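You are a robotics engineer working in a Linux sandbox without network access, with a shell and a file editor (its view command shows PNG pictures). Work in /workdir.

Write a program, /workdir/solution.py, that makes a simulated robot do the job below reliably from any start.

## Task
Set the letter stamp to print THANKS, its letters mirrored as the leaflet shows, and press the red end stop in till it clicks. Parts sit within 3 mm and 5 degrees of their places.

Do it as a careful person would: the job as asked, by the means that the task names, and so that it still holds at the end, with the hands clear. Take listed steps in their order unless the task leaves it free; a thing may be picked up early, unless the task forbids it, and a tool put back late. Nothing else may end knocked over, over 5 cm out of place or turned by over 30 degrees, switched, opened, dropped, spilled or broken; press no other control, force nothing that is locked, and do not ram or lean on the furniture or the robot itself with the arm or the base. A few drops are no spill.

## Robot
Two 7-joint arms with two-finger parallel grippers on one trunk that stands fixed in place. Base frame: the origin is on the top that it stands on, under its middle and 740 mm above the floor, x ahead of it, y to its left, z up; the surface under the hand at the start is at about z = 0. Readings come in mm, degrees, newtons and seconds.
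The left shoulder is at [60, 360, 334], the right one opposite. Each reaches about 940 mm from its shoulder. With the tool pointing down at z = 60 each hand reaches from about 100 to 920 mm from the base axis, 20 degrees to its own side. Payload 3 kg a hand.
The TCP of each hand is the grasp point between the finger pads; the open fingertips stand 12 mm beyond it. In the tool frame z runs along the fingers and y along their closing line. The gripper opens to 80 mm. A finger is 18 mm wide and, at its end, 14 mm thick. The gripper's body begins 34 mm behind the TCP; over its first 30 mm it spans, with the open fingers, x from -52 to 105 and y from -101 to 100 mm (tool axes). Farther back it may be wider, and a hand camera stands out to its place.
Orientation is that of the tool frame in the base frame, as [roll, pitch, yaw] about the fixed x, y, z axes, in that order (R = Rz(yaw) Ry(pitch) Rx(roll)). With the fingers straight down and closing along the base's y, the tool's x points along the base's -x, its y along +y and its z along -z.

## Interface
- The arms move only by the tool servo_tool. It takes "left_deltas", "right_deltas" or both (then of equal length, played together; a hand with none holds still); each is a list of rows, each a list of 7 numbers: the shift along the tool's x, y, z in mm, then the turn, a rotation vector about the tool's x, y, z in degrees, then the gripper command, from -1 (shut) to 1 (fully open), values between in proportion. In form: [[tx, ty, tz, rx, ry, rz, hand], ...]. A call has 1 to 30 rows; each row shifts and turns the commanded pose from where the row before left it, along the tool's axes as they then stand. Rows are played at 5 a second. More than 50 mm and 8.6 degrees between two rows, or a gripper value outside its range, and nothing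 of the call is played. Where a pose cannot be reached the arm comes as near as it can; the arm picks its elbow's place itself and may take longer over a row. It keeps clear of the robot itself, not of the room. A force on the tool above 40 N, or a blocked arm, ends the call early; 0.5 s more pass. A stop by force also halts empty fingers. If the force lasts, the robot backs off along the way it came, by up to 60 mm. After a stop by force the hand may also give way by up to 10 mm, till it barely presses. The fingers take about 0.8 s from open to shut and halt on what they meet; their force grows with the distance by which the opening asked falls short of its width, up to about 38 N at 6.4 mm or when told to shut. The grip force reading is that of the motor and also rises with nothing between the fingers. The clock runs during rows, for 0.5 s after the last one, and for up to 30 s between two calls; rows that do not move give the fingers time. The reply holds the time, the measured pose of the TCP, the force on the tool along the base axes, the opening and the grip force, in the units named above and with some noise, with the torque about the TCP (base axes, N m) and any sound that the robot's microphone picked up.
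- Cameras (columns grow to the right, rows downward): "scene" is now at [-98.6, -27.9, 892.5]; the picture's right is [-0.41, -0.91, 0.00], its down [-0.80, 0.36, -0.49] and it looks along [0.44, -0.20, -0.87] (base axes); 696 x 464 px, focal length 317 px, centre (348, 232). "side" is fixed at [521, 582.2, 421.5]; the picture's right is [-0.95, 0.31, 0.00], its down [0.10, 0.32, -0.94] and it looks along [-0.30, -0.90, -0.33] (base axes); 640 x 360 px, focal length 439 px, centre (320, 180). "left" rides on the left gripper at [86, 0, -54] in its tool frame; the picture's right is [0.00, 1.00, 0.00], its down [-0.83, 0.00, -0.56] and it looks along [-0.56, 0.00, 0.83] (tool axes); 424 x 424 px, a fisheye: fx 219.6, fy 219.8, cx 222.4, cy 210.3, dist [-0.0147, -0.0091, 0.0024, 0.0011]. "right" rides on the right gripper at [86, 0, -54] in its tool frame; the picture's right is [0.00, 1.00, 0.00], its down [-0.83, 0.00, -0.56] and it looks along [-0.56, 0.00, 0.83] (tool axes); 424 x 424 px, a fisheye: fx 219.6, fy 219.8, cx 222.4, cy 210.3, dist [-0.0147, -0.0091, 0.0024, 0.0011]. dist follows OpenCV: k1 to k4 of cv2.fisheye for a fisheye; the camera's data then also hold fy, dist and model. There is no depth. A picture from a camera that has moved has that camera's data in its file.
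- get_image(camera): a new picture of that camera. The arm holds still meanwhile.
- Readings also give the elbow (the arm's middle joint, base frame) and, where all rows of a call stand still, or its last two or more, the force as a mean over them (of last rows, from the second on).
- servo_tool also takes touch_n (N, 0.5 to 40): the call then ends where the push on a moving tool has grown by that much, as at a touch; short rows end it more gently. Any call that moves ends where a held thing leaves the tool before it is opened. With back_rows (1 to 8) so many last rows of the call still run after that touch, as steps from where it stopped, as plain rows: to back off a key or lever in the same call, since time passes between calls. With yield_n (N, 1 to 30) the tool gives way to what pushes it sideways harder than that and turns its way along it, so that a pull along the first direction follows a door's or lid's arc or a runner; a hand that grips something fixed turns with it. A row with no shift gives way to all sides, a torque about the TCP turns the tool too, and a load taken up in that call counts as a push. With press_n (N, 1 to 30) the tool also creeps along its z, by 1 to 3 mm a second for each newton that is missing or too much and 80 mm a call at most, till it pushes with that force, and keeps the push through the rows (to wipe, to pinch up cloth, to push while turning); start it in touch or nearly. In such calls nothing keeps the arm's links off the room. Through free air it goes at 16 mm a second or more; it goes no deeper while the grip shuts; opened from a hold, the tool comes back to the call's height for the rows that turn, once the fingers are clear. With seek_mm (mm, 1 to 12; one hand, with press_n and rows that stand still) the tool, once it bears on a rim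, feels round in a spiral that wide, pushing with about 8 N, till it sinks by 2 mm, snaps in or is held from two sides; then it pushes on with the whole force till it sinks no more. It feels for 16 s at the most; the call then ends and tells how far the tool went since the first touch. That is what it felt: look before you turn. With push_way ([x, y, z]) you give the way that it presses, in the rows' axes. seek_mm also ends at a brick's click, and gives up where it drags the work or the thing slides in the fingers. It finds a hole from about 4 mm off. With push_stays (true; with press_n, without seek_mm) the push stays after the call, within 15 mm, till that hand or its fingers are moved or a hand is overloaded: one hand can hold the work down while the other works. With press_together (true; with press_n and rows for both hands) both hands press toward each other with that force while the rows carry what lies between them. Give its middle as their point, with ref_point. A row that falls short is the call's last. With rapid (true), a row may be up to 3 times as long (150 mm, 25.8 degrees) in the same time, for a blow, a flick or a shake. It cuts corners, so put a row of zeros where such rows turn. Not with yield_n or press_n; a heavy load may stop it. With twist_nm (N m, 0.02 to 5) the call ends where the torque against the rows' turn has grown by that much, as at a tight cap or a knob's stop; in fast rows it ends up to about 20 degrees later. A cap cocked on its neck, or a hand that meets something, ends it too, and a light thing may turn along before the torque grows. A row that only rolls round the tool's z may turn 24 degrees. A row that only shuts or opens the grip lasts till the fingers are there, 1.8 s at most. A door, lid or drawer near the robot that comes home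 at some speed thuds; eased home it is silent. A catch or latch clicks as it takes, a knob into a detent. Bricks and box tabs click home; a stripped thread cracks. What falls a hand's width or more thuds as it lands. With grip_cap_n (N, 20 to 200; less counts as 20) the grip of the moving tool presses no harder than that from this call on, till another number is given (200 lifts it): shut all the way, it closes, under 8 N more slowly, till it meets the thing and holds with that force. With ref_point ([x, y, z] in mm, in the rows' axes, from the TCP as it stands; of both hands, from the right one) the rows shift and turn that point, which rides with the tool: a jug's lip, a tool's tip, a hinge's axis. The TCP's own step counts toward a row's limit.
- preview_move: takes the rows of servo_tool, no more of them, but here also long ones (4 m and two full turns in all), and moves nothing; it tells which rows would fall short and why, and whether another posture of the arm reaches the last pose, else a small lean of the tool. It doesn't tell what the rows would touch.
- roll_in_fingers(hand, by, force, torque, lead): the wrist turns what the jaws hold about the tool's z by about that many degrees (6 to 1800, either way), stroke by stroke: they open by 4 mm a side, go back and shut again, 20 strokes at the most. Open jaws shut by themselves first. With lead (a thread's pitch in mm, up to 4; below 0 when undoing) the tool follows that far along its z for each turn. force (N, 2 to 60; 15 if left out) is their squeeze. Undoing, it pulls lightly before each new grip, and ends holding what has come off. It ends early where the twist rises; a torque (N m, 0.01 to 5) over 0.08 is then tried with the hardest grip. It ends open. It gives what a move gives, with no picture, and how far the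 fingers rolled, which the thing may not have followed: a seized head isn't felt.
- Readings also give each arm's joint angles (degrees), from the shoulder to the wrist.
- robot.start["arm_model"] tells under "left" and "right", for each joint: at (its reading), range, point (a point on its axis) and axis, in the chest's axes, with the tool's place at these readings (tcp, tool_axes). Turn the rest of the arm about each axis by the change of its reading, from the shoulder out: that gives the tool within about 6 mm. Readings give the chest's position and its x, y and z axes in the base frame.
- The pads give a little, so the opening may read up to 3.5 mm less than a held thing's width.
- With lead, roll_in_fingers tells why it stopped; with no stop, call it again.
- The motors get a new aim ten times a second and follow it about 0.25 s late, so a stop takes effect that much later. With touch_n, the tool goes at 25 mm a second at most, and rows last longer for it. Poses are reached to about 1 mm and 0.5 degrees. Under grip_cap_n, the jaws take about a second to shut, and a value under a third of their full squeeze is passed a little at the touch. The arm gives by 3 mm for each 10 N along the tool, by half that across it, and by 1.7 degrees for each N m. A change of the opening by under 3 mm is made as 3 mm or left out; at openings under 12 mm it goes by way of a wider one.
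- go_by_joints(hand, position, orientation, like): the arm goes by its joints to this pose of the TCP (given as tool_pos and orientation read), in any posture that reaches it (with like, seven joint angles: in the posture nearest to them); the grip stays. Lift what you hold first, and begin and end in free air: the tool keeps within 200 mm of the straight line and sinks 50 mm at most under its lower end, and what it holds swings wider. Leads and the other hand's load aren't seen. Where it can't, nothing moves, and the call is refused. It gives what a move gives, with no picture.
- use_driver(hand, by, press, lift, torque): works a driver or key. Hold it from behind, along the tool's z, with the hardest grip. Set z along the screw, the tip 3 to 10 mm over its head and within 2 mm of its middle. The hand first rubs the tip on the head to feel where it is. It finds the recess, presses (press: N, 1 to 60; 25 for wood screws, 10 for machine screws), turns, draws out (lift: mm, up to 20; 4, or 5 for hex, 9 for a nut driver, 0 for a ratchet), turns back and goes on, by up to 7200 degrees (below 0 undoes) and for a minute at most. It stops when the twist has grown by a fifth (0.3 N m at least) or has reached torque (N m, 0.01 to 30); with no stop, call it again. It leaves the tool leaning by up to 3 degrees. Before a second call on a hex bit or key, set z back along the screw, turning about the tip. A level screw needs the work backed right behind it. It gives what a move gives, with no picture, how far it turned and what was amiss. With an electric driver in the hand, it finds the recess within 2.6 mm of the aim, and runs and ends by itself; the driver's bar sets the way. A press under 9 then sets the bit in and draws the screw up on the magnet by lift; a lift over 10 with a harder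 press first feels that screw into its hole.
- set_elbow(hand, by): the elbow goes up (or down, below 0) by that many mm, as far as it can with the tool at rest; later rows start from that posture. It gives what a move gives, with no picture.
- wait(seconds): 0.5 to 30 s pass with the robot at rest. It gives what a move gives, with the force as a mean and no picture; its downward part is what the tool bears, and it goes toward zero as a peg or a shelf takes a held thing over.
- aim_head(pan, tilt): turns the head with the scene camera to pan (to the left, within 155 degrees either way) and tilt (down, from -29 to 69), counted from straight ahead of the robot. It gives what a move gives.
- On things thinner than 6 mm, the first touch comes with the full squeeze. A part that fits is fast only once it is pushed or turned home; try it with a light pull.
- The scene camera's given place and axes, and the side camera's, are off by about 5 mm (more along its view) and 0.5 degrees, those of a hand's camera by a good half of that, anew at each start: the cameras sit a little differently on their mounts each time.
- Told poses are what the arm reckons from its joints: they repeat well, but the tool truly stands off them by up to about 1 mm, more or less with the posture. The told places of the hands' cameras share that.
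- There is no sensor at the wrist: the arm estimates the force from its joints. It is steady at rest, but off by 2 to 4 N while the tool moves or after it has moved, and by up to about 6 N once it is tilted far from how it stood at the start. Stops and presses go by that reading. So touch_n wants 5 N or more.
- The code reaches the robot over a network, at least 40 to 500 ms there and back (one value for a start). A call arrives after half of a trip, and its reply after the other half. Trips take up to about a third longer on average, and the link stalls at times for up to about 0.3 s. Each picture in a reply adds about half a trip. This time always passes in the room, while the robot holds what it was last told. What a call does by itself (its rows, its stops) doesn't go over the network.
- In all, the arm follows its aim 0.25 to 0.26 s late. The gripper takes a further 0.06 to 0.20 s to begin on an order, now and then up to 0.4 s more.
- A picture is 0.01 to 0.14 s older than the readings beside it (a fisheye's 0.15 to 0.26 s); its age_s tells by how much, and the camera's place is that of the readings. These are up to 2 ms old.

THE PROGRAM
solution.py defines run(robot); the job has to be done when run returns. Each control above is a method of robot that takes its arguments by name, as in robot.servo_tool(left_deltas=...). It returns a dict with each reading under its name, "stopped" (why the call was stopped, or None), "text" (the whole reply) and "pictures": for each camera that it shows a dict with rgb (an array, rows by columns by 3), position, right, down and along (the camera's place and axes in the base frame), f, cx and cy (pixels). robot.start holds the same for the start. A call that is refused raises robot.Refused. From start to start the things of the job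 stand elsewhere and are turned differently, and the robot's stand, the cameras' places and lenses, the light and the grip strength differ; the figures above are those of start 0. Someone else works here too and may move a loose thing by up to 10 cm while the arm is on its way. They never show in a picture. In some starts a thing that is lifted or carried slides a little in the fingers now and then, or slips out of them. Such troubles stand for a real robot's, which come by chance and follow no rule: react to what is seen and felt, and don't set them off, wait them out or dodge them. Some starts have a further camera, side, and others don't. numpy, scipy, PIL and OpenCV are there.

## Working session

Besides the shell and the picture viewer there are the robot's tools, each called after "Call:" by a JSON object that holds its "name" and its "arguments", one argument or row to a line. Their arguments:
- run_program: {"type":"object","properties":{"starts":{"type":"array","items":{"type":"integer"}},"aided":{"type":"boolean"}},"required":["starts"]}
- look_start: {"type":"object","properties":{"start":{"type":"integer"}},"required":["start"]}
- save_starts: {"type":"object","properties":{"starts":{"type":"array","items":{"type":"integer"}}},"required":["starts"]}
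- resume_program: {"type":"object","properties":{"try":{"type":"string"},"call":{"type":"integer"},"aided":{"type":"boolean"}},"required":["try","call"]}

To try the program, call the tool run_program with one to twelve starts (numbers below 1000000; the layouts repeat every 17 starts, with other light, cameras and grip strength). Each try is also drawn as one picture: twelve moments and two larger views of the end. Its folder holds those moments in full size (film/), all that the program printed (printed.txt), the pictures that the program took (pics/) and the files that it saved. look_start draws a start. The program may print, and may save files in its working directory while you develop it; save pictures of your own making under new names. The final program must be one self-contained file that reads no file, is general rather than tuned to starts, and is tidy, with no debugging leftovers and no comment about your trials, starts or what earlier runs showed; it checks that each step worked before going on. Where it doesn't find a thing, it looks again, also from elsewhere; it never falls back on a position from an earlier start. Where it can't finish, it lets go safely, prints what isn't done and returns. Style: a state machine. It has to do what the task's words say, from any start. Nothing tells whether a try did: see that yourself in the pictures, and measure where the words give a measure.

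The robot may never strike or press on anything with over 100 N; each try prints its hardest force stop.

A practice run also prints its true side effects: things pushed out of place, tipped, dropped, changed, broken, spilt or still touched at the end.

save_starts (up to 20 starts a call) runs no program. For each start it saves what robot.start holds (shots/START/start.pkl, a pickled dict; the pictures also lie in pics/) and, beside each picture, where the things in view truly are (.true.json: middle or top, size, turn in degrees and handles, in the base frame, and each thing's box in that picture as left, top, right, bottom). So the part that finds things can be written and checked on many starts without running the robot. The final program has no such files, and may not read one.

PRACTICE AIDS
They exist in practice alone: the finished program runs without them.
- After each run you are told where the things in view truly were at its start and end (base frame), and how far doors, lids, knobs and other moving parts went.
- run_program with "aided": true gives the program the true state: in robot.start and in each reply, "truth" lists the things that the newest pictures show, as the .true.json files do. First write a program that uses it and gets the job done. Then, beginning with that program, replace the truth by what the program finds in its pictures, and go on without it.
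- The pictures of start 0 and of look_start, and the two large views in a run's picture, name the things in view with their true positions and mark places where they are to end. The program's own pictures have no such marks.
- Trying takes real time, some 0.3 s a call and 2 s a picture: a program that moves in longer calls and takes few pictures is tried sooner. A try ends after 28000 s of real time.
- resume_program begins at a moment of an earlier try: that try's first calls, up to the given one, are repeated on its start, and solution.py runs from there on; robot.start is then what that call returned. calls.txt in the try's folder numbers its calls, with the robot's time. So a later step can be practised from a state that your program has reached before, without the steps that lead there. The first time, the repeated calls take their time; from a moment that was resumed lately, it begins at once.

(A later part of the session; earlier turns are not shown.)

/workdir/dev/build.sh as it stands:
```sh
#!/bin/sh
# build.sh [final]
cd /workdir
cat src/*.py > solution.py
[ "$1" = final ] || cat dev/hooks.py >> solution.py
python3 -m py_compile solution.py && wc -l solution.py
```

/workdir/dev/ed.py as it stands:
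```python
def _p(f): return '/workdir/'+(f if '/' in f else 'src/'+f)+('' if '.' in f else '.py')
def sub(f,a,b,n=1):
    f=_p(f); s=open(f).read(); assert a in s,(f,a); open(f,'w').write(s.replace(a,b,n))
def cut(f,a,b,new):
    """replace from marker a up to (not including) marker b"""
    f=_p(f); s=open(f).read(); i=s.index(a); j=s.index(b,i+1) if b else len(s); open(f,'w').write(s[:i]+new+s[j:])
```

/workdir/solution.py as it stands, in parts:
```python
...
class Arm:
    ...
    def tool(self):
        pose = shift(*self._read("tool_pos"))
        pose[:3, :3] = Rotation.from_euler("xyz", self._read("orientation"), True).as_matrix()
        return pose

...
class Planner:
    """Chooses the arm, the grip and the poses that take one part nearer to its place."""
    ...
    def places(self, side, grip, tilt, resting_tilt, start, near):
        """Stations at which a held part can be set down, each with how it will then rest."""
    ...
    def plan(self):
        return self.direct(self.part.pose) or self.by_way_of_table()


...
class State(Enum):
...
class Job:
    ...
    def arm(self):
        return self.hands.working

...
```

```bash
cd /workdir; python3 - <<'E'
import ast,re
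s=open('solution.py').read(); t=ast.parse(s)
names=set()
for n in ast.walk(t):
    if isinstance(n,(ast.FunctionDef,ast.ClassDef)): names.add(n.name)
    elif isinstance(n,ast.Name) and isinstance(n.ctx,ast.Store): names.add(n.id)
    elif isinstance(n,ast.Attribute) and isinstance(n.ctx,ast.Store): names.add(n.attr)
    elif isinstance(n,ast.arg): names.add(n.arg)
print('used once:',sorted(n for n in names if len(re.findall(r'\b'+n+r'\b',s))==1))
for f in ast.walk(t):
    if isinstance(f,ast.FunctionDef):
        st={n.id for n in ast.walk(f) if isinstance(n,ast.Name) and isinstance(n.ctx,ast.Store)}|{a.arg for a in f.args.args}
        ld={n.id for n in ast.walk(f) if isinstance(n,ast.Name) and isinstance(n.ctx,ast.Load)}
        u=st-ld-{'_','self'}
        if u: print('unused in',f.name,u)
print('long',[i+1 for i,l in enumerate(s.split('\n')) if len(l)>100 or l!=l.rstrip()])
print('4 blank',len(re.findall(r'\n{4,}',s)), repr(s[-40:]))
print(re.findall(r'.*(?:open\(|pickle|import |truth|debug|trial|TODO).*',s))
E
grep -n "print(" solution.py; sed -n '/^class State/,/def look_at_table/p' solution.py; sed -n '/def recover/,$p' solution.py
```

```text
used once: ['approach', 'calibrate', 'check_row', 'check_spares', 'choose', 'close_up', 'fetch', 'find_stamp', 'inspect', 'lay_down', 'recover', 'review', 'search', 'set_down', 'survey', 'withdraw']
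long []
4 blank 0 '\n\n\ndef run(robot):\n    Job(robot).run()\n'
['import functools', 'import itertools', 'from collections import namedtuple', 'from enum import Enum, auto', 'import cv2', 'import numpy as np', 'from scipy.spatial.transform import Rotation']
1663:                print(f"{state.name}: {setback}")
1674:            print(f"Not done: {'; '.join(faults or self.faults)}.")
1676:            print(f"Done: the stamp is set to {WORD} and its end stop has clicked.")
1978:        print(f"The {part.title} is in the slot.")
class State(Enum):
    CALIBRATE = auto()
    FIND_STAMP = auto()
    SURVEY = auto()
    CHOOSE = auto()
    SEARCH = auto()
    REVIEW = auto()
    FETCH = auto()
    APPROACH = auto()
    GRIP = auto()
    CARRY = auto()
    SET_DOWN = auto()
    AIM = auto()
    LOWER = auto()
    CLOSE_UP = auto()
    CHECK_ROW = auto()
    PRESS = auto()
    CHECK_SPARES = auto()
    INSPECT = auto()
    RECOVER = auto()
    LAY_DOWN = auto()
    WITHDRAW = auto()
    DONE = auto()


class Job:
    """The state machine: each state is a method that returns the next state."""

    MOST_SETBACKS = 30
    MOST_DEAD_ENDS = 5
    MOST_RETREATS = 4
    MOST_ROUNDS = 150
    MOST_STEPS = 2000
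    TOUCH = 10.0
    HARDEST_PRESS = 32.0
    SLOT_DEPTH = RIM - SLOT_FLOOR
    SHORT_OF_ROW = (4, 7, 13)  # how far from the row a letter goes into the slot, from try to try
    SEARCH_HEIGHTS = (260, 220, 300)
    # Places for the camera: in the base frame to find the stamp, then in the bench's frame.
    FIRST_LOOKOUTS = ((290, -100), (290, -30), (330, 120), (200, -150), (300, 300))
    SURVEY_LOOKOUTS = ((-200, -30), (0, -30), (200, -30))
    MORE_LOOKOUTS = ((0, -200), (200, -170), (-200, -190), (-200, 130), (0, 90), (200, 90),
                     (280, 0), (-320, 0), (-300, 280), (280, 260))

    def __init__(self, robot):
        self.scene = Scene()
        self.hands = Hands(robot, self.scene)
        self.plan = None
        self.hold = None  # the tool's pose in the frame of the part that it holds
        self.way_out = None  # a clear pose straight back from where the hand is at work
        self.last_seen = None  # where a part that has gone missing was last
        self.rounds = 0  # how often the next step has been chosen
        self.setbacks = 0
        self.searches = 0  # how often the next part has been sought in vain
        self.approaches = 0  # how often the way down to it has proved too narrow
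        self.dead_ends = 0  # how often no plan has been left
        self.misses = 0  # how often the part in hand has not gone into the slot
        self.retreats = 0  # how often the hand has set out to put it back on the table
        self.mishap = False  # whether the holder may have been disturbed since it was last seen
        self.falls = 0  # how often a part has slipped out
        self.falls_checked = 0  # and how many of these the spare letters have been seen after
        self.clicked = False
        self.faults = ["the stamp is not inspected"]

    def run(self):
        state = State.CALIBRATE
        for _ in range(self.MOST_STEPS):
            try:
                state = getattr(self, state.name.lower())()
            except Setback as setback:
                print(f"{state.name}: {setback}")
                self.setbacks += 1
                self.mishap |= state not in (State.CHOOSE, State.APPROACH, State.GRIP)
                state = State.DONE if state is State.WITHDRAW else State.RECOVER
            if state in (State.FIND_STAMP, State.CHOOSE) and self.hopeless:
                state = State.WITHDRAW
            if state is State.DONE:
                break
        faults = [f"the {part.title} is not in its place" for part in self.scene.to_do()]
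        faults += [] if self.clicked else ["the end stop has not clicked"]
        if faults or self.faults:
            print(f"Not done: {'; '.join(faults or self.faults)}.")
        else:
            print(f"Done: the stamp is set to {WORD} and its end stop has clicked.")

    @property
    def hopeless(self):
        return (self.rounds > self.MOST_ROUNDS or self.setbacks > self.MOST_SETBACKS
                or self.dead_ends > self.MOST_DEAD_ENDS)

    @property
    def arm(self):
        return self.hands.working

    @property
    def load(self):
        """The box of the part in hand, in the tool's frame."""
        return self.plan.part.bounds.moved(inverse(self.hold))

    def look_at_table(self, point, height):
    def recover(self):
        """Back away, and have a part that is still in the fingers set down on the table."""
        arm = self.arm
        if self.hold is not None and not arm.holding:
            self.hold, self.last_seen = None, arm.tool[:3, 3]
            self.falls += 1
        if self.hold is None and arm.holding:
            arm.open_to(arm.gap + 8)
        way_out, self.way_out = self.way_out, None
        if way_out is not None:
            arm.move(way_out, touch=20)
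        if self.hold is None:
            return State.FIND_STAMP if self.scene.leaflet is None else State.CHOOSE
        self.retreats += 1
        plan, tilt = self.plan, tilt_of(self.plan.pick.tool)
        places = Planner(self.hands, plan.part).places(
            arm.side, plan.grip, tilt, tilt, arm.tool[:3, 3], arm.joints)
        for put, rest in places if self.retreats <= self.MOST_RETREATS else ():
            self.plan = plan._replace(put=put, rest=rest)
            return State.CARRY
        return State.LAY_DOWN

    def lay_down(self):
        """With no way to a free place, lower the part gently onto whatever is under it."""
        arm = self.arm
        self.way_out = arm.aim
        arm.move(shift(z=-arm.aim[2, 3]) @ arm.aim, speed=25, touch=self.TOUCH)
        self.last_seen, self.mishap = arm.tool[:3, 3], True
        self.let_go()
        return State.CHOOSE

    def withdraw(self):
        """Take the hand clear of the table's things."""
        if self.scene.bench is not None:
            self.hands.travel(self.arm, PARKED)
        return State.DONE


def run(robot):
    Job(robot).run()
```

```bash
cd /workdir; python3 - <<'E'
exec(open('/workdir/dev/ed.py').read())
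cut('80_job','        places = Planner(self.hands, plan.part).places(\n','    def lay_down','''        put, rest = next(Planner(self.hands, plan.part).places(
            arm.side, plan.grip, tilt, tilt, arm.tool[:3, 3], arm.joints), (None, None))
        if put is None or self.retreats > self.MOST_RETREATS:
            return State.LAY_DOWN
        self.plan = plan._replace(put=put, rest=rest)
        return State.CARRY

''')
E
dev/build.sh final; awk 'length>100' solution.py; sed -n '/def recover/,/def lay_down/p' solution.py | tail -12; rm -rf dev/src_v9; cp -r src dev/src_v9; cp solution.py dev/final_v9.py; md5sum solution.py
```

```text
2071 solution.py
        if self.hold is None:
            return State.FIND_STAMP if self.scene.leaflet is None else State.CHOOSE
        self.retreats += 1
        plan, tilt = self.plan, tilt_of(self.plan.pick.tool)
        put, rest = next(Planner(self.hands, plan.part).places(
            arm.side, plan.grip, tilt, tilt, arm.tool[:3, 3], arm.joints), (None, None))
        if put is None or self.retreats > self.MOST_RETREATS:
            return State.LAY_DOWN
        self.plan = plan._replace(put=put, rest=rest)
        return State.CARRY

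    def lay_down(self):
52919cde20d6b5a3a5c0d92208424400  solution.py
```

Call:
{"name": "run_program", "arguments": {
  "starts": [630,631,632,633,634,635,636,637,638,639,640,641]
}}

```text
start 630: the program ran to its end; ended at 632 s after 377 calls; force stops 0; side effects: none; picture: runs/026_start630/film.png
truly, at the start (base frame, mm): letter t block middle [228.0, -47.0, 15.0], turned -57.0 degrees; letter h block middle [364.0, -178.0, 15.0], turned 53.0 degrees; letter a block middle [393.0, -290.0, 15.0], turned 151.0 degrees; letter n block middle [151.0, -219.0, 15.0], turned 151.0 degrees; letter k block middle [288.0, -384.0, 15.0], turned 23.0 degrees; letter s block middle [129.0, -26.0, 15.0], turned 39.0 degrees; end stop middle [128.0, -147.0, 8.0], turned -29.0 degrees; stamp leaflet middle [537.0, -108.0, 133.0], turned -91.0 degrees; letter r block middle [215.0, -427.0, 15.0], turned -86.0 degrees; stamp holder middle [275.0, -222.0, 41.0], turned -90.0 degrees; letter e block middle [285.0, -12.0, 15.0], turned -96.0 degrees; gold diamond middle [360.0, 163.0, 13.0], turned -96.0 degrees
truly, at the end (base frame, mm): letter t block middle [276.0, -289.0, 79.0], turned -90.0 degrees; letter h block middle [276.0, -267.0, 79.0], turned 90.0 degrees; letter a block middle [276.0, -242.0, 79.0], turned -90.0 degrees; letter n block middle [276.0, -216.0, 79.0], turned 90.0 degrees; letter k block middle [276.0, -193.0, 79.0], turned -90.0 degrees; letter s block middle [276.0, -172.0, 79.0], turned -90.0 degrees; end stop middle [276.0, -153.0, 71.0], turned 90.0 degrees
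The letter T is in the slot.
The letter H is in the slot.
The letter A is in the slot.
The letter N is in the slot.
The letter K is in the slot.
GRIP: the left arm was stopped: stopped in row 8 (left hand): the held thing left the tool; the commanded pose is now the measured one
The letter S is in the slot.
The end stop is in the slot.
Done: the stamp is set to THANKS and its end stop has clicked.

start 631: the program ran to its end; ended at 361 s after 219 calls; force stops 0; side effects: none; picture: runs/026_start631/film.png
truly, at the start (base frame, mm): letter t block middle [250.0, -265.0, 15.0], turned -130.0 degrees; letter h block middle [274.0, -320.0, 15.0], turned 81.0 degrees; letter a block middle [353.0, -392.0, 15.0], turned 2.0 degrees; letter n block middle [217.0, -35.0, 15.0], turned -173.0 degrees; letter k block middle [295.0, -500.0, 15.0], turned -81.0 degrees; letter s block middle [249.0, -143.0, 15.0], turned -22.0 degrees; end stop middle [282.0, -41.0, 8.0], turned 11.0 degrees; stamp leaflet middle [589.0, -263.0, 133.0], turned -100.0 degrees; stamp holder middle [325.0, -172.0, 41.0], turned -90.0 degrees; letter r block middle [265.0, -377.0, 15.0], turned -86.0 degrees; letter e block middle [335.0, 38.0, 15.0], turned -96.0 degrees; gold diamond middle [410.0, 213.0, 13.0], turned -96.0 degrees
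truly, at the end (base frame, mm): letter t block middle [326.0, -239.0, 79.0], turned -90.0 degrees; letter h block middle [325.0, -217.0, 79.0], turned 90.0 degrees; letter a block middle [325.0, -192.0, 79.0], turned -90.0 degrees; letter n block middle [326.0, -166.0, 79.0], turned 90.0 degrees; letter k block middle [326.0, -143.0, 79.0], turned -90.0 degrees; letter s block middle [325.0, -122.0, 79.0], turned -90.0 degrees; end stop middle [325.0, -103.0, 71.0], turned 91.0 degrees
The letter T is in the slot.
The letter H is in the slot.
The letter A is in the slot.
GRIP: the fingers missed the letter N
The letter N is in the slot.
The letter K is in the slot.
The letter S is in the slot.
The end stop is in the slot.
Done: the stamp is set to THANKS and its end stop has clicked.

start 632: the program ran to its end; ended at 451 s after 256 calls; force stops 0; side effects: none; picture: runs/026_start632/film.png
truly, at the start (base frame, mm): letter t block middle [205.0, -116.0, 15.0], turned 6.0 degrees; letter h block middle [221.0, -392.0, 15.0], turned 176.0 degrees; letter a block middle [433.0, -240.0, 15.0], turned -32.0 degrees; letter n block middle [278.0, 72.0, 15.0], turned -161.0 degrees; letter k block middle [315.0, -375.0, 15.0], turned 116.0 degrees; letter s block middle [145.0, -244.0, 15.0], turned -48.0 degrees; end stop middle [429.0, -136.0, 8.0], turned 127.0 degrees; stamp leaflet middle [600.0, -240.0, 133.0], turned -92.0 degrees; stamp holder middle [325.0, -172.0, 41.0], turned -90.0 degrees; letter r block middle [265.0, -377.0, 15.0], turned -86.0 degrees; letter e block middle [335.0, 38.0, 15.0], turned -96.0 degrees; gold diamond middle [410.0, 213.0, 13.0], turned -96.0 degrees
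truly, at the end (base frame, mm): letter t block middle [324.0, -239.0, 79.0], turned -90.0 degrees; letter h block middle [324.0, -217.0, 79.0], turned -90.0 degrees; letter a block middle [324.0, -192.0, 79.0], turned -90.0 degrees; letter n block middle [324.0, -167.0, 79.0], turned 90.0 degrees; letter k block middle [324.0, -143.0, 79.0], turned -90.0 degrees; letter s block middle [324.0, -123.0, 79.0], turned -90.0 degrees; end stop middle [325.0, -103.0, 71.0], turned 90.0 degrees
The letter T is in the slot.
The letter H is in the slot.
The letter A is in the slot.
The letter N is in the slot.
The letter K is in the slot.
The letter S is in the slot.
The end stop is in the slot.
Done: the stamp is set to THANKS and its end stop has clicked.

start 633: the program ran to its end; ended at 471 s after 252 calls; force stops 0; side effects: none; picture: runs/026_start633/film.png
truly, at the start (base frame, mm): letter t block middle [100.0, -160.0, 15.0], turned 4.0 degrees; letter h block middle [427.0, -250.0, 15.0], turned 84.0 degrees; letter a block middle [424.0, -175.0, 15.0], turned 135.0 degrees; letter n block middle [331.0, 0.0, 15.0], turned -7.0 degrees; letter k block middle [159.0, -221.0, 15.0], turned -93.0 degrees; letter s block middle [305.0, -112.0, 15.0], turned 167.0 degrees; end stop middle [422.0, -301.0, 8.0], turned 148.0 degrees; stamp leaflet middle [603.0, -246.0, 133.0], turned -86.0 degrees; letter r block middle [265.0, -477.0, 15.0], turned -86.0 degrees; stamp holder middle [325.0, -272.0, 41.0], turned -90.0 degrees; letter e block middle [335.0, -62.0, 15.0], turned -96.0 degrees; gold diamond middle [410.0, 113.0, 13.0], turned -96.0 degrees; beige diamond middle [335.0, 113.0, 8.0], turned -83.0 degrees
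truly, at the end (base frame, mm): letter t block middle [325.0, -339.0, 79.0], turned -90.0 degrees; letter h block middle [324.0, -317.0, 79.0], turned 90.0 degrees; letter a block middle [324.0, -292.0, 79.0], turned -90.0 degrees; letter n block middle [324.0, -266.0, 79.0], turned -90.0 degrees; letter k block middle [324.0, -243.0, 79.0], turned -90.0 degrees; letter s block middle [324.0, -222.0, 79.0], turned -90.0 degrees; end stop middle [325.0, -203.0, 71.0], turned 90.0 degrees
GRIP: the fingers missed the letter T
The letter T is in the slot.
The letter H is in the slot.
The letter A is in the slot.
The letter N is in the slot.
The letter K is in the slot.
The letter S is in the slot.
The end stop is in the slot.
Done: the stamp is set to THANKS and its end stop has clicked.

start 634: the program ran to its end; ended at 456 s after 237 calls; force stops 0; side effects: none; picture: runs/026_start634/film.png
truly, at the start (base frame, mm): letter t block middle [438.0, -58.0, 15.0], turned -44.0 degrees; letter h block middle [188.0, -234.0, 15.0], turned -22.0 degrees; letter a block middle [271.0, -309.0, 15.0], turned 111.0 degrees; letter n block middle [132.0, -139.0, 15.0], turned -89.0 degrees; letter k block middle [126.0, -46.0, 15.0], turned -169.0 degrees; letter s block middle [339.0, 78.0, 15.0], turned -123.0 degrees; end stop middle [235.0, -116.0, 8.0], turned 56.0 degrees; stamp leaflet middle [594.0, -66.0, 133.0], turned -86.0 degrees; letter r block middle [265.0, -377.0, 15.0], turned -86.0 degrees; letter e block middle [335.0, 38.0, 15.0], turned -96.0 degrees; stamp holder middle [325.0, -172.0, 41.0], turned -90.0 degrees; gold diamond middle [410.0, 213.0, 13.0], turned -96.0 degrees; beige diamond middle [335.0, 213.0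, 8.0], turned -83.0 degrees; gold diamond middle [410.0, 298.0, 13.0], turned -111.0 degrees
truly, at the end (base frame, mm): letter t block middle [324.0, -239.0, 79.0], turned -90.0 degrees; letter h block middle [324.0, -217.0, 79.0], turned -90.0 degrees; letter a block middle [325.0, -192.0, 79.0], turned -90.0 degrees; letter n block middle [325.0, -166.0, 79.0], turned -90.0 degrees; letter k block middle [325.0, -143.0, 79.0], turned -90.0 degrees; letter s block middle [325.0, -122.0, 79.0], turned -90.0 degrees; end stop middle [325.0, -103.0, 71.0], turned 90.0 degrees
The letter T is in the slot.
The letter H is in the slot.
The letter A is in the slot.
The letter N is in the slot.
GRIP: the fingers missed the letter K
The letter K is in the slot.
The letter S is in the slot.
The end stop is in the slot.
Done: the stamp is set to THANKS and its end stop has clicked.

start 635: the program ran to its end; ended at 390 s after 229 calls; force stops 0; side effects: none; picture: runs/026_start635/film.png
truly, at the start (base frame, mm): letter t block middle [460.0, 114.0, 15.0], turned -114.0 degrees; letter h block middle [382.0, -321.0, 15.0], turned 78.0 degrees; letter a block middle [309.0, -324.0, 15.0], turned 15.0 degrees; letter n block middle [436.0, -109.0, 15.0], turned -99.0 degrees; letter k block middle [410.0, -378.0, 15.0], turned -176.0 degrees; letter s block middle [431.0, -256.0, 15.0], turned -108.0 degrees; end stop middle [120.0, 13.0, 8.0], turned 170.0 degrees; stamp leaflet middle [596.0, -173.0, 133.0], turned -89.0 degrees; letter r block middle [265.0, -377.0, 15.0], turned -86.0 degrees; stamp holder middle [325.0, -172.0, 41.0], turned -90.0 degrees; letter e block middle [335.0, 38.0, 15.0], turned -96.0 degrees
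truly, at the end (base frame, mm): letter t block middle [326.0, -239.0, 79.0], turned -90.0 degrees; letter h block middle [326.0, -217.0, 79.0], turned 90.0 degrees; letter a block middle [326.0, -192.0, 79.0], turned -90.0 degrees; letter n block middle [326.0, -167.0, 79.0], turned -90.0 degrees; letter k block middle [326.0, -143.0, 79.0], turned -90.0 degrees; letter s block middle [325.0, -123.0, 79.0], turned -90.0 degrees; end stop middle [325.0, -103.0, 71.0], turned 90.0 degrees
The letter T is in the slot.
The letter H is in the slot.
The letter A is in the slot.
The letter N is in the slot.
The letter K is in the slot.
The letter S is in the slot.
The end stop is in the slot.
Done: the stamp is set to THANKS and its end stop has clicked.

start 636: the program ran to its end; ended at 762 s after 402 calls; force stops 0; side effects: none; picture: runs/026_start636/film.png
truly, at the start (base frame, mm): letter t block middle [186.0, -82.0, 15.0], turned 36.0 degrees; letter h block middle [308.0, -437.0, 15.0], turned -123.0 degrees; letter a block middle [383.0, -345.0, 15.0], turned -137.0 degrees; letter n block middle [168.0, -198.0, 15.0], turned 37.0 degrees; letter k block middle [432.0, -164.0, 15.0], turned 0.0 degrees; letter s block middle [216.0, 61.0, 15.0], turned 124.0 degrees; end stop middle [230.0, -219.0, 8.0], turned 68.0 degrees; stamp leaflet middle [579.0, -228.0, 133.0], turned -92.0 degrees; stamp holder middle [325.0, -172.0, 41.0], turned -90.0 degrees; letter r block middle [265.0, -377.0, 15.0], turned -86.0 degrees; letter e block middle [335.0, 38.0, 15.0], turned -96.0 degrees; gold diamond middle [410.0, 213.0, 13.0], turned -96.0 degrees
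truly, at the end (base frame, mm): letter t block middle [324.0, -239.0, 79.0], turned -90.0 degrees; letter h block middle [325.0, -217.0, 79.0], turned -90.0 degrees; letter a block middle [325.0, -192.0, 79.0], turned -90.0 degrees; letter n block middle [325.0, -167.0, 79.0], turned 90.0 degrees; letter k block middle [325.0, -143.0, 79.0], turned -90.0 degrees; letter s block middle [325.0, -123.0, 79.0], turned -90.0 degrees; end stop middle [325.0, -103.0, 71.0], turned 90.0 degrees
The letter T is in the slot.
The letter H is in the slot.
The letter A is in the slot.
The letter N is in the slot.
The letter K is in the slot.
CARRY: the left arm was stopped: stopped (left hand): the held thing left the tool; the commanded pose is now the measured one
GRIP: the left arm was stopped: stopped in row 4 (left hand): the held thing left the tool; the commanded pose is now the measured one
GRIP: the left arm was stopped: stopped in row 5 (left hand): the held thing left the tool; the commanded pose is now the measured one
CARRY: the left arm was stopped: stopped (left hand): the held thing left the tool; the commanded pose is now the measured one
GRIP: the fingers missed the letter S
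CARRY: the left arm was stopped: stopped (left hand): the held thing left the tool; the commanded pose is now the measured one
SEARCH: the letter S was not found
The letter S is in the slot.
The end stop is in the slot.
Done: the stamp is set to THANKS and its end stop has clicked.

start 637: the program ran to its end; ended at 414 s after 256 calls; force stops 0; side effects: none; picture: runs/026_start637/film.png
truly, at the start (base frame, mm): letter t block middle [392.0, -209.0, 15.0], turned 46.0 degrees; letter h block middle [307.0, -314.0, 15.0], turned -3.0 degrees; letter a block middle [192.0, -294.0, 15.0], turned 73.0 degrees; letter n block middle [226.0, -21.0, 15.0], turned -15.0 degrees; letter k block middle [221.0, -188.0, 15.0], turned 130.0 degrees; letter s block middle [393.0, -295.0, 15.0], turned 17.0 degrees; end stop middle [202.0, 90.0, 8.0], turned -139.0 degrees; stamp leaflet middle [582.0, -89.0, 133.0], turned -93.0 degrees; stamp holder middle [325.0, -172.0, 41.0], turned -90.0 degrees; letter e block middle [335.0, 38.0, 15.0], turned -96.0 degrees; letter r block middle [265.0, -377.0, 15.0], turned -86.0 degrees; gold diamond middle [410.0, 213.0, 13.0], turned -96.0 degrees
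truly, at the end (base frame, mm): letter t block middle [325.0, -239.0, 79.0], turned -90.0 degrees; letter h block middle [325.0, -217.0, 79.0], turned 90.0 degrees; letter a block middle [325.0, -192.0, 79.0], turned -90.0 degrees; letter n block middle [325.0, -167.0, 79.0], turned -90.0 degrees; letter k block middle [325.0, -143.0, 79.0], turned -90.0 degrees; letter s block middle [326.0, -123.0, 79.0], turned -90.0 degrees; end stop middle [325.0, -103.0, 71.0], turned 90.0 degrees
The letter T is in the slot.
The letter H is in the slot.
The letter A is in the slot.
The letter N is in the slot.
The letter K is in the slot.
The letter S is in the slot.
The end stop is in the slot.
Done: the stamp is set to THANKS and its end stop has clicked.

start 638: the program ran to its end; ended at 318 s after 199 calls; force stops 0; side effects: none; picture: runs/026_start638/film.png
truly, at the start (base frame, mm): letter t block middle [237.0, -246.0, 15.0], turned 170.0 degrees; letter h block middle [162.0, -184.0, 15.0], turned -130.0 degrees; letter a block middle [442.0, -195.0, 15.0], turned -149.0 degrees; letter n block middle [439.0, 55.0, 15.0], turned 161.0 degrees; letter k block middle [228.0, -134.0, 15.0], turned -146.0 degrees; letter s block middle [335.0, -30.0, 15.0], turned -152.0 degrees; end stop middle [332.0, 94.0, 8.0], turned 85.0 degrees; letter r block middle [265.0, -377.0, 15.0], turned -86.0 degrees; stamp leaflet middle [600.0, -218.0, 133.0], turned -92.0 degrees; stamp holder middle [325.0, -172.0, 41.0], turned -90.0 degrees; letter e block middle [335.0, 38.0, 15.0], turned -96.0 degrees; gold diamond middle [410.0, 213.0, 13.0], turned -96.0 degrees; beige diamond middle [335.0, 213.0, 8.0], turned -83.0 degrees; gold diamond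 middle [410.0, 298.0, 13.0], turned -111.0 degrees
truly, at the end (base frame, mm): letter t block middle [326.0, -239.0, 79.0], turned -90.0 degrees; letter h block middle [326.0, -217.0, 79.0], turned -90.0 degrees; letter a block middle [325.0, -192.0, 79.0], turned -90.0 degrees; letter n block middle [325.0, -167.0, 79.0], turned 90.0 degrees; letter k block middle [326.0, -143.0, 79.0], turned -90.0 degrees; letter s block middle [326.0, -123.0, 79.0], turned -90.0 degrees; end stop middle [326.0, -103.0, 71.0], turned 90.0 degrees
The letter T is in the slot.
The letter H is in the slot.
The letter A is in the slot.
GRIP: the fingers missed the letter N
The letter N is in the slot.
The letter K is in the slot.
The letter S is in the slot.
The end stop is in the slot.
Done: the stamp is set to THANKS and its end stop has clicked.

start 639: the program ran to its end; ended at 457 s after 265 calls; force stops 0; side effects: none; picture: runs/026_start639/film.png
truly, at the start (base frame, mm): letter t block middle [161.0, -576.0, 15.0], turned -126.0 degrees; letter h block middle [444.0, -475.0, 15.0], turned -37.0 degrees; letter a block middle [418.0, -612.0, 15.0], turned 117.0 degrees; letter n block middle [355.0, -218.0, 15.0], turned -58.0 degrees; letter k block middle [439.0, -364.0, 15.0], turned 73.0 degrees; letter s block middle [219.0, -476.0, 15.0], turned 47.0 degrees; end stop middle [217.0, -340.0, 8.0], turned 40.0 degrees; gold diamond middle [410.0, -87.0, 13.0], turned -96.0 degrees; gold diamond middle [410.0, -2.0, 13.0], turned -111.0 degrees; letter r block middle [265.0, -677.0, 15.0], turned -86.0 degrees; gold diamond middle [335.0, -2.0, 13.0], turned -101.0 degrees; beige diamond middle [335.0, -87.0, 8.0], turned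 -83.0 degrees; sample mosaic middle [567.0, 148.0, 68.0], turned -90.0 degrees; black diamond middle [260.0, -87.0, 17.0], turned -88.0 degrees; black diamond middle [260.0, -2.0, 17.0], turned -97.0 degrees; letter e block middle [335.0, -262.0, 15.0], turned -96.0 degrees
truly, at the end (base frame, mm): letter t block middle [326.0, -540.0, 79.0], turned -90.0 degrees; letter h block middle [326.0, -518.0, 79.0], turned -90.0 degrees; letter a block middle [326.0, -493.0, 79.0], turned -90.0 degrees; letter n block middle [326.0, -467.0, 79.0], turned -90.0 degrees; letter k block middle [326.0, -443.0, 79.0], turned -90.0 degrees; letter s block middle [325.0, -422.0, 79.0], turned -90.0 degrees; end stop middle [326.0, -403.0, 71.0], turned 90.0 degrees
The letter T is in the slot.
The letter H is in the slot.
The letter A is in the slot.
The letter N is in the slot.
The letter K is in the slot.
The letter S is in the slot.
The end stop is in the slot.
Done: the stamp is set to THANKS and its end stop has clicked.

start 640: the program ran to its end; ended at 398 s after 250 calls; force stops 0; side effects: none; picture: runs/026_start640/film.png
truly, at the start (base frame, mm): letter t block middle [246.0, -124.0, 15.0], turned -128.0 degrees; letter h block middle [193.0, -213.0, 15.0], turned 133.0 degrees; letter a block middle [369.0, -476.0, 15.0], turned -62.0 degrees; letter n block middle [194.0, -25.0, 15.0], turned -6.0 degrees; letter k block middle [362.0, -35.0, 15.0], turned 75.0 degrees; letter s block middle [490.0, 62.0, 15.0], turned 77.0 degrees; end stop middle [177.0, -121.0, 8.0], turned 100.0 degrees; stamp leaflet middle [550.0, -223.0, 133.0], turned -100.0 degrees; stamp holder middle [325.0, -172.0, 41.0], turned -90.0 degrees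; letter e block middle [335.0, 38.0, 15.0], turned -96.0 degrees; letter r block middle [265.0, -377.0, 15.0], turned -86.0 degrees; gold diamond middle [410.0, 213.0, 13.0], turned -96.0 degrees
truly, at the end (base frame, mm): letter t block middle [325.0, -240.0, 79.0], turned -90.0 degrees; letter h block middle [325.0, -218.0, 79.0], turned -90.0 degrees; letter a block middle [326.0, -193.0, 79.0], turned -90.0 degrees; letter n block middle [326.0, -167.0, 79.0], turned 90.0 degrees; letter k block middle [326.0, -143.0, 79.0], turned -90.0 degrees; letter s block middle [326.0, -123.0, 79.0], turned -89.0 degrees; end stop middle [326.0, -103.0, 71.0], turned 91.0 degrees
The letter T is in the slot.
The letter H is in the slot.
The letter A is in the slot.
The letter N is in the slot.
The letter K is in the slot.
The letter S is in the slot.
The end stop is in the slot.
Done: the stamp is set to THANKS and its end stop has clicked.

start 641: the program ran to its end; ended at 325 s after 220 calls; force stops 0; side effects: none; picture: runs/026_start641/film.png
truly, at the start (base frame, mm): letter t block middle [468.0, -84.0, 15.0], turned -121.0 degrees; letter h block middle [259.0, -258.0, 15.0], turned 41.0 degrees; letter a block middle [376.0, -454.0, 15.0], turned 59.0 degrees; letter n block middle [471.0, 60.0, 15.0], turned -57.0 degrees; letter k block middle [451.0, -151.0, 15.0], turned -23.0 degrees; letter s block middle [471.0, -233.0, 15.0], turned -54.0 degrees; end stop middle [164.0, -202.0, 8.0], turned -128.0 degrees; letter r block middle [265.0, -377.0, 15.0], turned -86.0 degrees; stamp holder middle [325.0, -172.0, 41.0], turned -90.0 degrees; stamp leaflet middle [605.0, -268.0, 133.0], turned -90.0 degrees; letter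 e block middle [335.0, 38.0, 15.0], turned -96.0 degrees
truly, at the end (base frame, mm): letter t block middle [326.0, -239.0, 79.0], turned -90.0 degrees; letter h block middle [325.0, -217.0, 79.0], turned 90.0 degrees; letter a block middle [326.0, -192.0, 79.0], turned -90.0 degrees; letter n block middle [325.0, -166.0, 79.0], turned -90.0 degrees; letter k block middle [325.0, -143.0, 79.0], turned -90.0 degrees; letter s block middle [325.0, -122.0, 79.0], turned -90.0 degrees; end stop middle [326.0, -103.0, 71.0], turned 90.0 degrees
The letter T is in the slot.
The letter H is in the slot.
The letter A is in the slot.
The letter N is in the slot.
The letter K is in the slot.
The letter S is in the slot.
The end stop is in the slot.
Done: the stamp is set to THANKS and its end stop has clicked.
```

```bash
cd /workdir; ls runs/026_start636 runs/026_start636/pics | head -20; ls runs/026_start636/pics | wc -l; sed -n '1,3p' runs/026_start636/calls.txt | cut -c1-250; grep -n -i -E "left the tool|thud" runs/026_start636/calls.txt | cut -c1-260 | head -20
```

```text
runs/026_start636:
calls.txt
film
film.png
pics
printed.txt
solution.py

runs/026_start636/pics:
000_left.json
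000_left.png
000_right.json
000_right.png
000_scene.json
000_scene.png
000_side.json
000_side.png
001_left.json
001_left.png
002_right.json
150
1 0.2 s get_image
2 0.9 s get_image
3 2.9 s servo_tool
```

View /workdir/runs/026_start636/film.png

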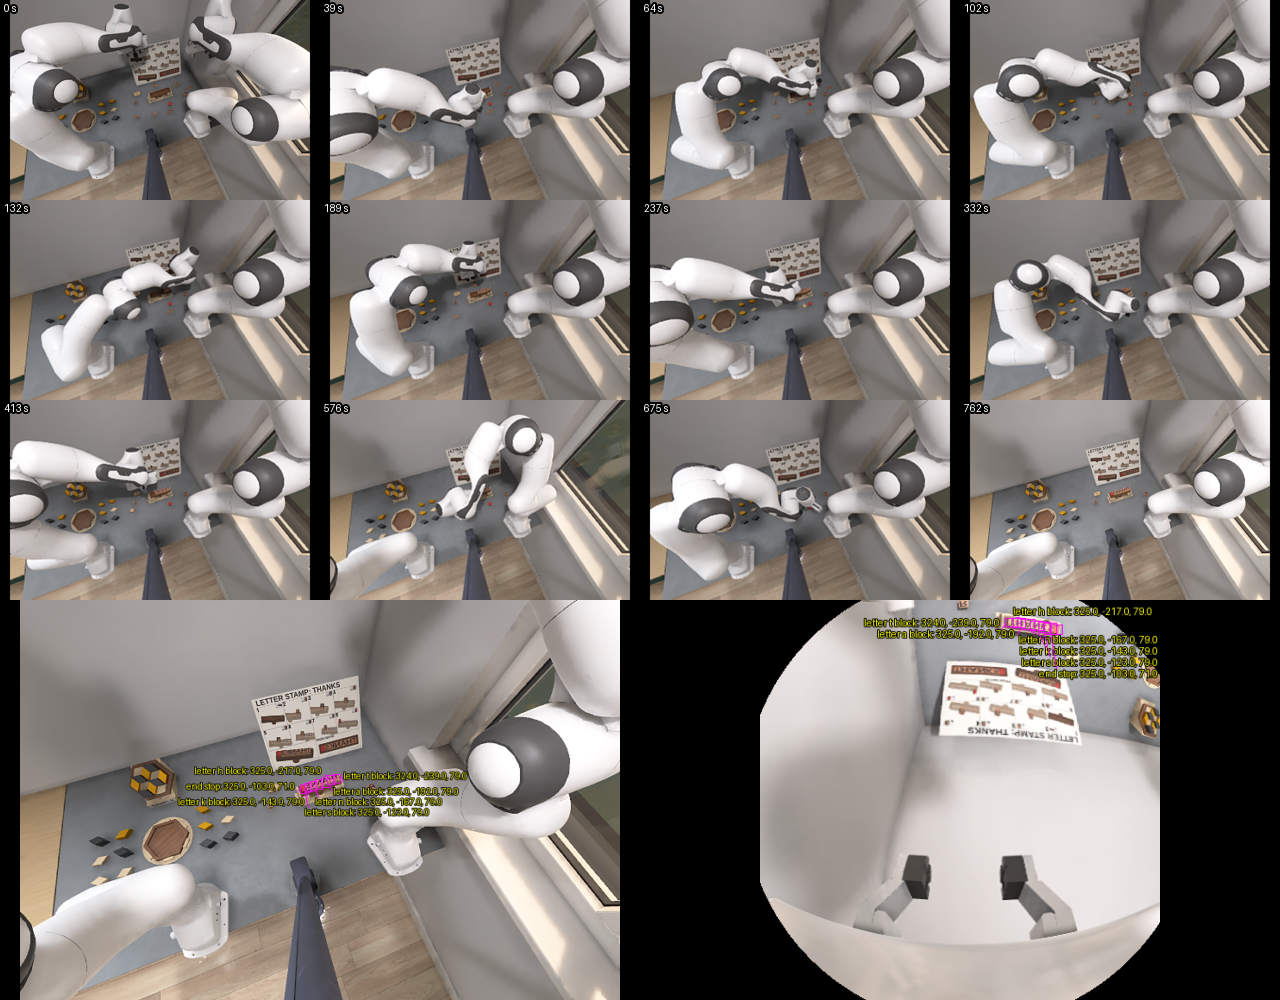

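```bash
cd /workdir; dev/build.sh
```

```text
2155 solution.py
```

Call:
{"name": "run_program", "arguments": {
  "starts": [636,630]
}}

```text
start 636: the program ran to its end; ended at 385 s after 196 calls; force stops 0; side effects: none; picture: runs/027_start636/film.png
truly, at the start (base frame, mm): letter t block middle [186.0, -82.0, 15.0], turned 36.0 degrees; letter h block middle [308.0, -437.0, 15.0], turned -123.0 degrees; letter a block middle [383.0, -345.0, 15.0], turned -137.0 degrees; letter n block middle [168.0, -198.0, 15.0], turned 37.0 degrees; letter k block middle [432.0, -164.0, 15.0], turned 0.0 degrees; letter s block middle [216.0, 61.0, 15.0], turned 124.0 degrees; end stop middle [230.0, -219.0, 8.0], turned 68.0 degrees; stamp leaflet middle [579.0, -228.0, 133.0], turned -92.0 degrees; stamp holder middle [325.0, -172.0, 41.0], turned -90.0 degrees; letter r block middle [265.0, -377.0, 15.0], turned -86.0 degrees; letter e block middle [335.0, 38.0, 15.0], turned -96.0 degrees; gold diamond middle [410.0, 213.0, 13.0], turned -96.0 degrees
truly, at the end (base frame, mm): letter t block middle [324.0, -239.0, 79.0], turned -90.0 degrees; letter h block middle [324.0, -217.0, 79.0], turned -90.0 degrees; letter a block middle [324.0, -192.0, 79.0], turned -90.0 degrees; letter n block middle [324.0, -166.0, 79.0], turned 90.0 degrees; letter k block middle [324.0, -143.0, 79.0], turned -90.0 degrees; letter s block middle [324.0, -122.0, 79.0], turned -90.0 degrees; end stop middle [325.0, -103.0, 71.0], turned 90.0 degrees
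The letter T is in the slot.
The letter H is in the slot.
The letter A is in the slot.
The letter N is in the slot.
The letter K is in the slot.
The letter S is in the slot.
The end stop is in the slot.
Done: the stamp is set to THANKS and its end stop has clicked.

start 630: the program ran to its end; ended at 846 s after 455 calls; force stops 0; side effects: none; picture: runs/027_start630/film.png
truly, at the start (base frame, mm): letter t block middle [228.0, -47.0, 15.0], turned -57.0 degrees; letter h block middle [364.0, -178.0, 15.0], turned 53.0 degrees; letter a block middle [393.0, -290.0, 15.0], turned 151.0 degrees; letter n block middle [151.0, -219.0, 15.0], turned 151.0 degrees; letter k block middle [288.0, -384.0, 15.0], turned 23.0 degrees; letter s block middle [129.0, -26.0, 15.0], turned 39.0 degrees; end stop middle [128.0, -147.0, 8.0], turned -29.0 degrees; stamp leaflet middle [537.0, -108.0, 133.0], turned -91.0 degrees; letter r block middle [215.0, -427.0, 15.0], turned -86.0 degrees; stamp holder middle [275.0, -222.0, 41.0], turned -90.0 degrees; letter e block middle [285.0, -12.0, 15.0], turned -96.0 degrees; gold diamond middle [360.0, 163.0, 13.0], turned -96.0 degrees
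truly, at the end (base frame, mm): letter t block middle [275.0, -290.0, 79.0], turned -90.0 degrees; letter h block middle [274.0, -268.0, 79.0], turned 90.0 degrees; letter a block middle [274.0, -243.0, 79.0], turned -90.0 degrees; letter n block middle [275.0, -217.0, 79.0], turned 90.0 degrees; letter k block middle [275.0, -193.0, 79.0], turned -90.0 degrees; letter s block middle [274.0, -172.0, 79.0], turned -90.0 degrees; end stop middle [275.0, -153.0, 71.0], turned 91.0 degrees
The letter T is in the slot.
SET_DOWN: the letter H has slipped out
The letter H is in the slot.
The letter A is in the slot.
The letter N is in the slot.
SET_DOWN: the left arm was stopped: stopped in row 5 (left hand): the held thing left the tool; the commanded pose is now the measured one
GRIP: the fingers missed the letter K
CARRY: the left arm was stopped: stopped (left hand): the held thing left the tool; the commanded pose is now the measured one
GRIP: the fingers missed the letter K
GRIP: the left arm was stopped: its aim is out of reach
The letter K is in the slot.
The letter S is in the slot.
CARRY: the left arm was stopped: stopped (left hand): the held thing left the tool; the commanded pose is now the measured one
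The end stop is in the slot.
Done: the stamp is set to THANKS and its end stop has clicked.
```

```bash
cd /workdir; cp dev/final_v9.py solution.py; for r in runs/027_*; do echo == $r; sed -n '/  plan S/,$p' $r/trace.txt | grep -E "SETBACK|  plan |left the tool|thud|hold change|^SEARCH|^REVIEW" | cut -c1-215; done
```

```text
== runs/027_start630
  plan S left slot tilt 36 [129.  -25.1  12. ] 39 up [0. 0. 1.] -> [ 274.9 -170.9   92. ] 36
  hold change S [ 0.8 -0.  -3. ][-0.1  0.4  0. ]
  plan end stop left slot tilt -10 [ 124.1 -144.5    8. ] 151 up [-1.  0.  0.] -> [ 274.  -146.1   83.7] 80
   #365 t690 l [ 123.5 -132.8  112. ] rel[ -90.  -150.4  112. ] h155 t-6 gap0.0 F[-0.5  1.7 -1.2] q[38, 19, 42, 138, -38, 30, 87] heard: thud['heard'] STOP stopped (left hand): the held thing left the tool; the comm
  SETBACK the left arm was stopped: stopped (left hand): the held thing left the tool; the commanded pose is now the measured one
REVIEW cpu118
SEARCH cpu118
  plan end stop right stage tilt -18 [ 24.9 -93.1   8. ] 138 up [-1.  0.  0.] -> [ 113.6 -142.8   16.2] -18
SEARCH cpu124
  plan end stop left slot tilt -10 [ 118.8 -143.1    8. ] -1 up [-1.  0.  0.] -> [ 274.6 -146.6   83.7] 80
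  hold change end stop [ 0.4 -0.2 -1.2][0.3 0.1 0. ]
== runs/027_start636
  plan S left slot tilt 24 [215.6  60.7  12. ] 122 up [0. 0. 1.] -> [ 324.  -117.2   91.6] 24
  hold change S [-0.6 -0.1  0.6][ 0.1 -0.5 -0. ]
  plan end stop left stage tilt 0 [ 228.  -223.5    8. ] -113 up [-1.  0.  0.] -> [ 203.1 -212.5   16. ] 0
  plan end stop left slot tilt -18 [ 200.2 -208.3    8. ] 120 up [-1.  0.  0.] -> [325.6 -95.6  84.2] 72
  hold change end stop [-0.1 -0.4  0.3][0.2 0.2 0.2]
```

```bash
cd /workdir; md5sum solution.py; r=runs/027_start630; sed -n '/  plan H/,/  plan S/p' $r/trace.txt | grep -E -B1 "SETBACK|  plan " | grep -v "^--" | cut -c1-200 | head -70
```

```text
52919cde20d6b5a3a5c0d92208424400  solution.py
  plan H left stage tilt 10 [ 364.6 -178.4   12. ] 53 up [0. 0. 1.] -> [195.  -83.3  24.9] 10
CHOOSE cpu15
  plan H left stage tilt 0 [193.9 -83.1  12. ] 31 up [0. 0. 1.] -> [194.7 -82.7  25. ] 0
   #69 t105 l [194.5 -82.8  53.9] rel[-138.6  -80.7   53.9] h150 t0 gap0.0 F[-0.5 -0.1  0.1] q[58, 20, 12, 143, -14, 18, 54]  STOP stopped in row 1 (left hand): the held thing left the tool; the comma
  SETBACK the letter H has slipped out
CHOOSE cpu19
  plan H left slot tilt -24 [195.6 -81.3  12. ] -120 up [0. 0. 1.] -> [ 275.  -263.9   91.6] -24
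CHOOSE cpu23
  plan A left slot tilt 12 [ 392.8 -289.9   12. ] 152 up [0. 0. 1.] -> [ 274.5 -241.9   90.6] 12
CHOOSE cpu26
  plan N left stage tilt 30 [ 150.3 -219.    12. ] 152 up [0. 0. 1.] -> [195.7 -80.9  24.5] 30
CHOOSE cpu32
  plan N left slot tilt 0 [194.6 -82.4  12. ] 16 up [0. 0. 1.] -> [ 274.5 -216.3   89. ] 0
CHOOSE cpu35
  plan K left stage tilt 10 [ 288.5 -383.2   12. ] 23 up [0. 0. 1.] -> [ 194.4 -142.1   24.9] 10
   #168 t286 l [ 194.7 -142.3   56. ] rel[-79.4 -79.9  56. ] h-60 t10 gap0.0 F[-0.5 -1.7  1.1] q[45, 28, 24, 134, -51, 16, -125]  STOP stopped in row 5 (left hand): the held thing left the tool; the c
  SETBACK the left arm was stopped: stopped in row 5 (left hand): the held thing left the tool; the commanded pose is now the measured one
  inslot N [-1.   0.  -0.4][-0.1 -0.1  0.1]
  plan K left stage tilt 0 [ 274.6 -188.1   87. ] -90 up [0. 0. 1.] -> [ 194.8 -122.7   14. ] 0
   #179 t312 l [ 274.9 -188.1   88.8] rel[-34.2   0.3  88.8] h-90 t0 gap0.0 F[ 1.9 -0.5 -1.1] q[35, 34, 33, 117, -30, 37, -181]  
  SETBACK the fingers missed the letter K
CHOOSE cpu43
  plan K left stage tilt 0 [204.3 -36.7  11. ] -114 up [-1.  0.  0.] -> [214.6 -62.6  22. ] 0
CHOOSE cpu45
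  plan K left stage tilt -32 [204.6 -34.3  17. ] -116 up [ 0.  0. -1.] -> [194.5  39.9  19.7] 48
CHOOSE cpu48
  plan K left stage tilt 10 [197.   33.7  13. ] -90 up [0. 1. 0.] -> [194.5  38.   25.9] 10
CHOOSE cpu51
  plan K left stage tilt -32 [195.2  36.9  13. ] 0 up [0. 1. 0.] -> [196.   34.7  19.8] 48
   #237 t428 l [196.   36.9 117.3] rel[-259.2  -78.8  117.3] h80 t34 gap0.0 F[-3.  -0.1 -0.1] q[41, 12, 26, 139, -6, 66, -22]  STOP stopped (left hand): the held thing left the tool; the commanded pos
  SETBACK the left arm was stopped: stopped (left hand): the held thing left the tool; the commanded pose is now the measured one
  inslot N [-1.   0.  -0.3][-0.  -0.1  0.7]
  plan K left stage tilt 0 [ 274.6 -189.1   87. ] -90 up [0. 0. 1.] -> [194.7 -82.7  14. ] 0
   #246 t446 l [ 275.1 -188.9   88.9] rel[-33.7   0.5  88.9] h-90 t-0 gap0.0 F[-0.4  1.1 -0.4] q[35, 34, 33, 117, -30, 38, -181]  
  SETBACK the fingers missed the letter K
CHOOSE cpu56
  plan K left stage tilt -15 [-0.1 80.5 11. ] -16 up [-1.  0.  0.] -> [195.5  37.3  25.9] -15
   #267 t518 l [ -0.1  82.4 103.6] rel[-304.9 -274.8  103.6] h74 t-15 gap28.1 F[0.5 1.6 0.4] q[12, 0, 74, 161, -138, -7, 119]  
  SETBACK the left arm was stopped: its aim is out of reach
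CHOOSE cpu104
  plan K left stage tilt 10 [194.1  39.7  11. ] -120 up [-1.  0.  0.] -> [194.8  36.7  21.9] 10
CHOOSE cpu107
  plan K left stage tilt 48 [194.5  37.2  11. ] -61 up [-1.  0.  0.] -> [196.8  33.3  20.2] -32
CHOOSE cpu110
  plan K left slot tilt -12 [195.1  33.8  12. ] -60 up [0. 0. 1.] -> [ 274.6 -192.9   90.6] -12
CHOOSE cpu113
  plan S left slot tilt 36 [129.  -25.1  12. ] 39 up [0. 0. 1.] -> [ 274.9 -170.9   92. ] 36
```

```bash
cd /workdir; python3 - <<'E'
import glob,cv2,numpy as np
fs=sorted(glob.glob('runs/026_start636/pics/0*_left.png')+glob.glob('runs/026_start636/pics/0*_right.png'))
print(len(fs),[f.split('/')[-1][:5] for f in fs[22:52]])
ims=[]
for f in fs[22:46]:
    im=cv2.imread(f)[70:370,72:372].copy(); im=cv2.resize(im,(260,260),interpolation=cv2.INTER_AREA)
    cv2.putText(im,f.split('/')[-1][:5],(4,16),0,0.5,(0,255,255),1); ims.append(im)
cv2.imwrite('/tmp/m636.png',np.vstack([np.hstack(ims[i:i+6]) for i in range(0,24,6)]))
E
```

```text
17 []Traceback (most recent call last):
  File "<stdin>", line 8, in <module>
    return _nx.concatenate(arrs, 1, dtype=dtype, casting=casting)
           ~~~~~~~~~~~~~~~^^^^^^^^^^^^^^^^^^^^^^^^^^^^^^^^^^^^^^^
ValueError: need at least one array to concatenate
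```

View /tmp/m636.png

```text
The path /tmp/m636.png does not exist. Please provide a valid path.
```

```bash
cd /workdir; ls runs/026_start636/pics/*.png | xargs -n1 basename | tr '\n' ' '; cat > /tmp/m.py <<'E'
import glob,cv2,numpy as np
fs=sorted(f for f in glob.glob('runs/026_start636/pics/*.png') if 'left' in f or 'right' in f)
ims=[]
for f in fs[24:48]:
    im=cv2.imread(f)[60:360,72:372].copy(); im=cv2.resize(im,(250,250),interpolation=cv2.INTER_AREA)
    cv2.putText(im,f.split('/')[-1][:5],(4,16),0,0.5,(0,255,255),1); ims.append(im)
cv2.imwrite('/tmp/m636.png',np.vstack([np.hstack(ims[i:i+6]) for i in range(0,24,6)]))
E
python3 /tmp/m.py
```

```text
000_left.png 000_right.png 000_scene.png 000_side.png 001_left.png 002_right.png 007_left.png 013_left.png 017_left.png 020_left.png 024_left.png 031_left.png 040_left.png 054_left.png 060_left.png 070_left.png 080_left.png 085_left.png 095_left.png 105_left.png 110_left.png 119_left.png 128_left.png 132_left.png 141_left.png 150_left.png 154_left.png 163_left.png 167_left.png 181_left.png 188_left.png 198_left.png 204_left.png 214_left.png 220_left.png 232_left.png 244_left.png 247_left.png 252_left.png 256_left.png 262_left.png 272_left.png 277_left.png 280_left.png 283_left.png 286_left.png 289_left.png 292_left.png 297_left.png 300_left.png 303_left.png 306_left.png 311_left.png 316_left.png 319_left.png 322_left.png 325_left.png 328_left.png 331_left.png 336_left.png 339_left.png 346_right.png 360_right.png 369_left.png 377_left.png 385_left.png 390_left.png 402_left.png 407_left.png 415_left.png 425_left.png 429_left.png 443_left.png 448_left.png 451_left.png 
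```

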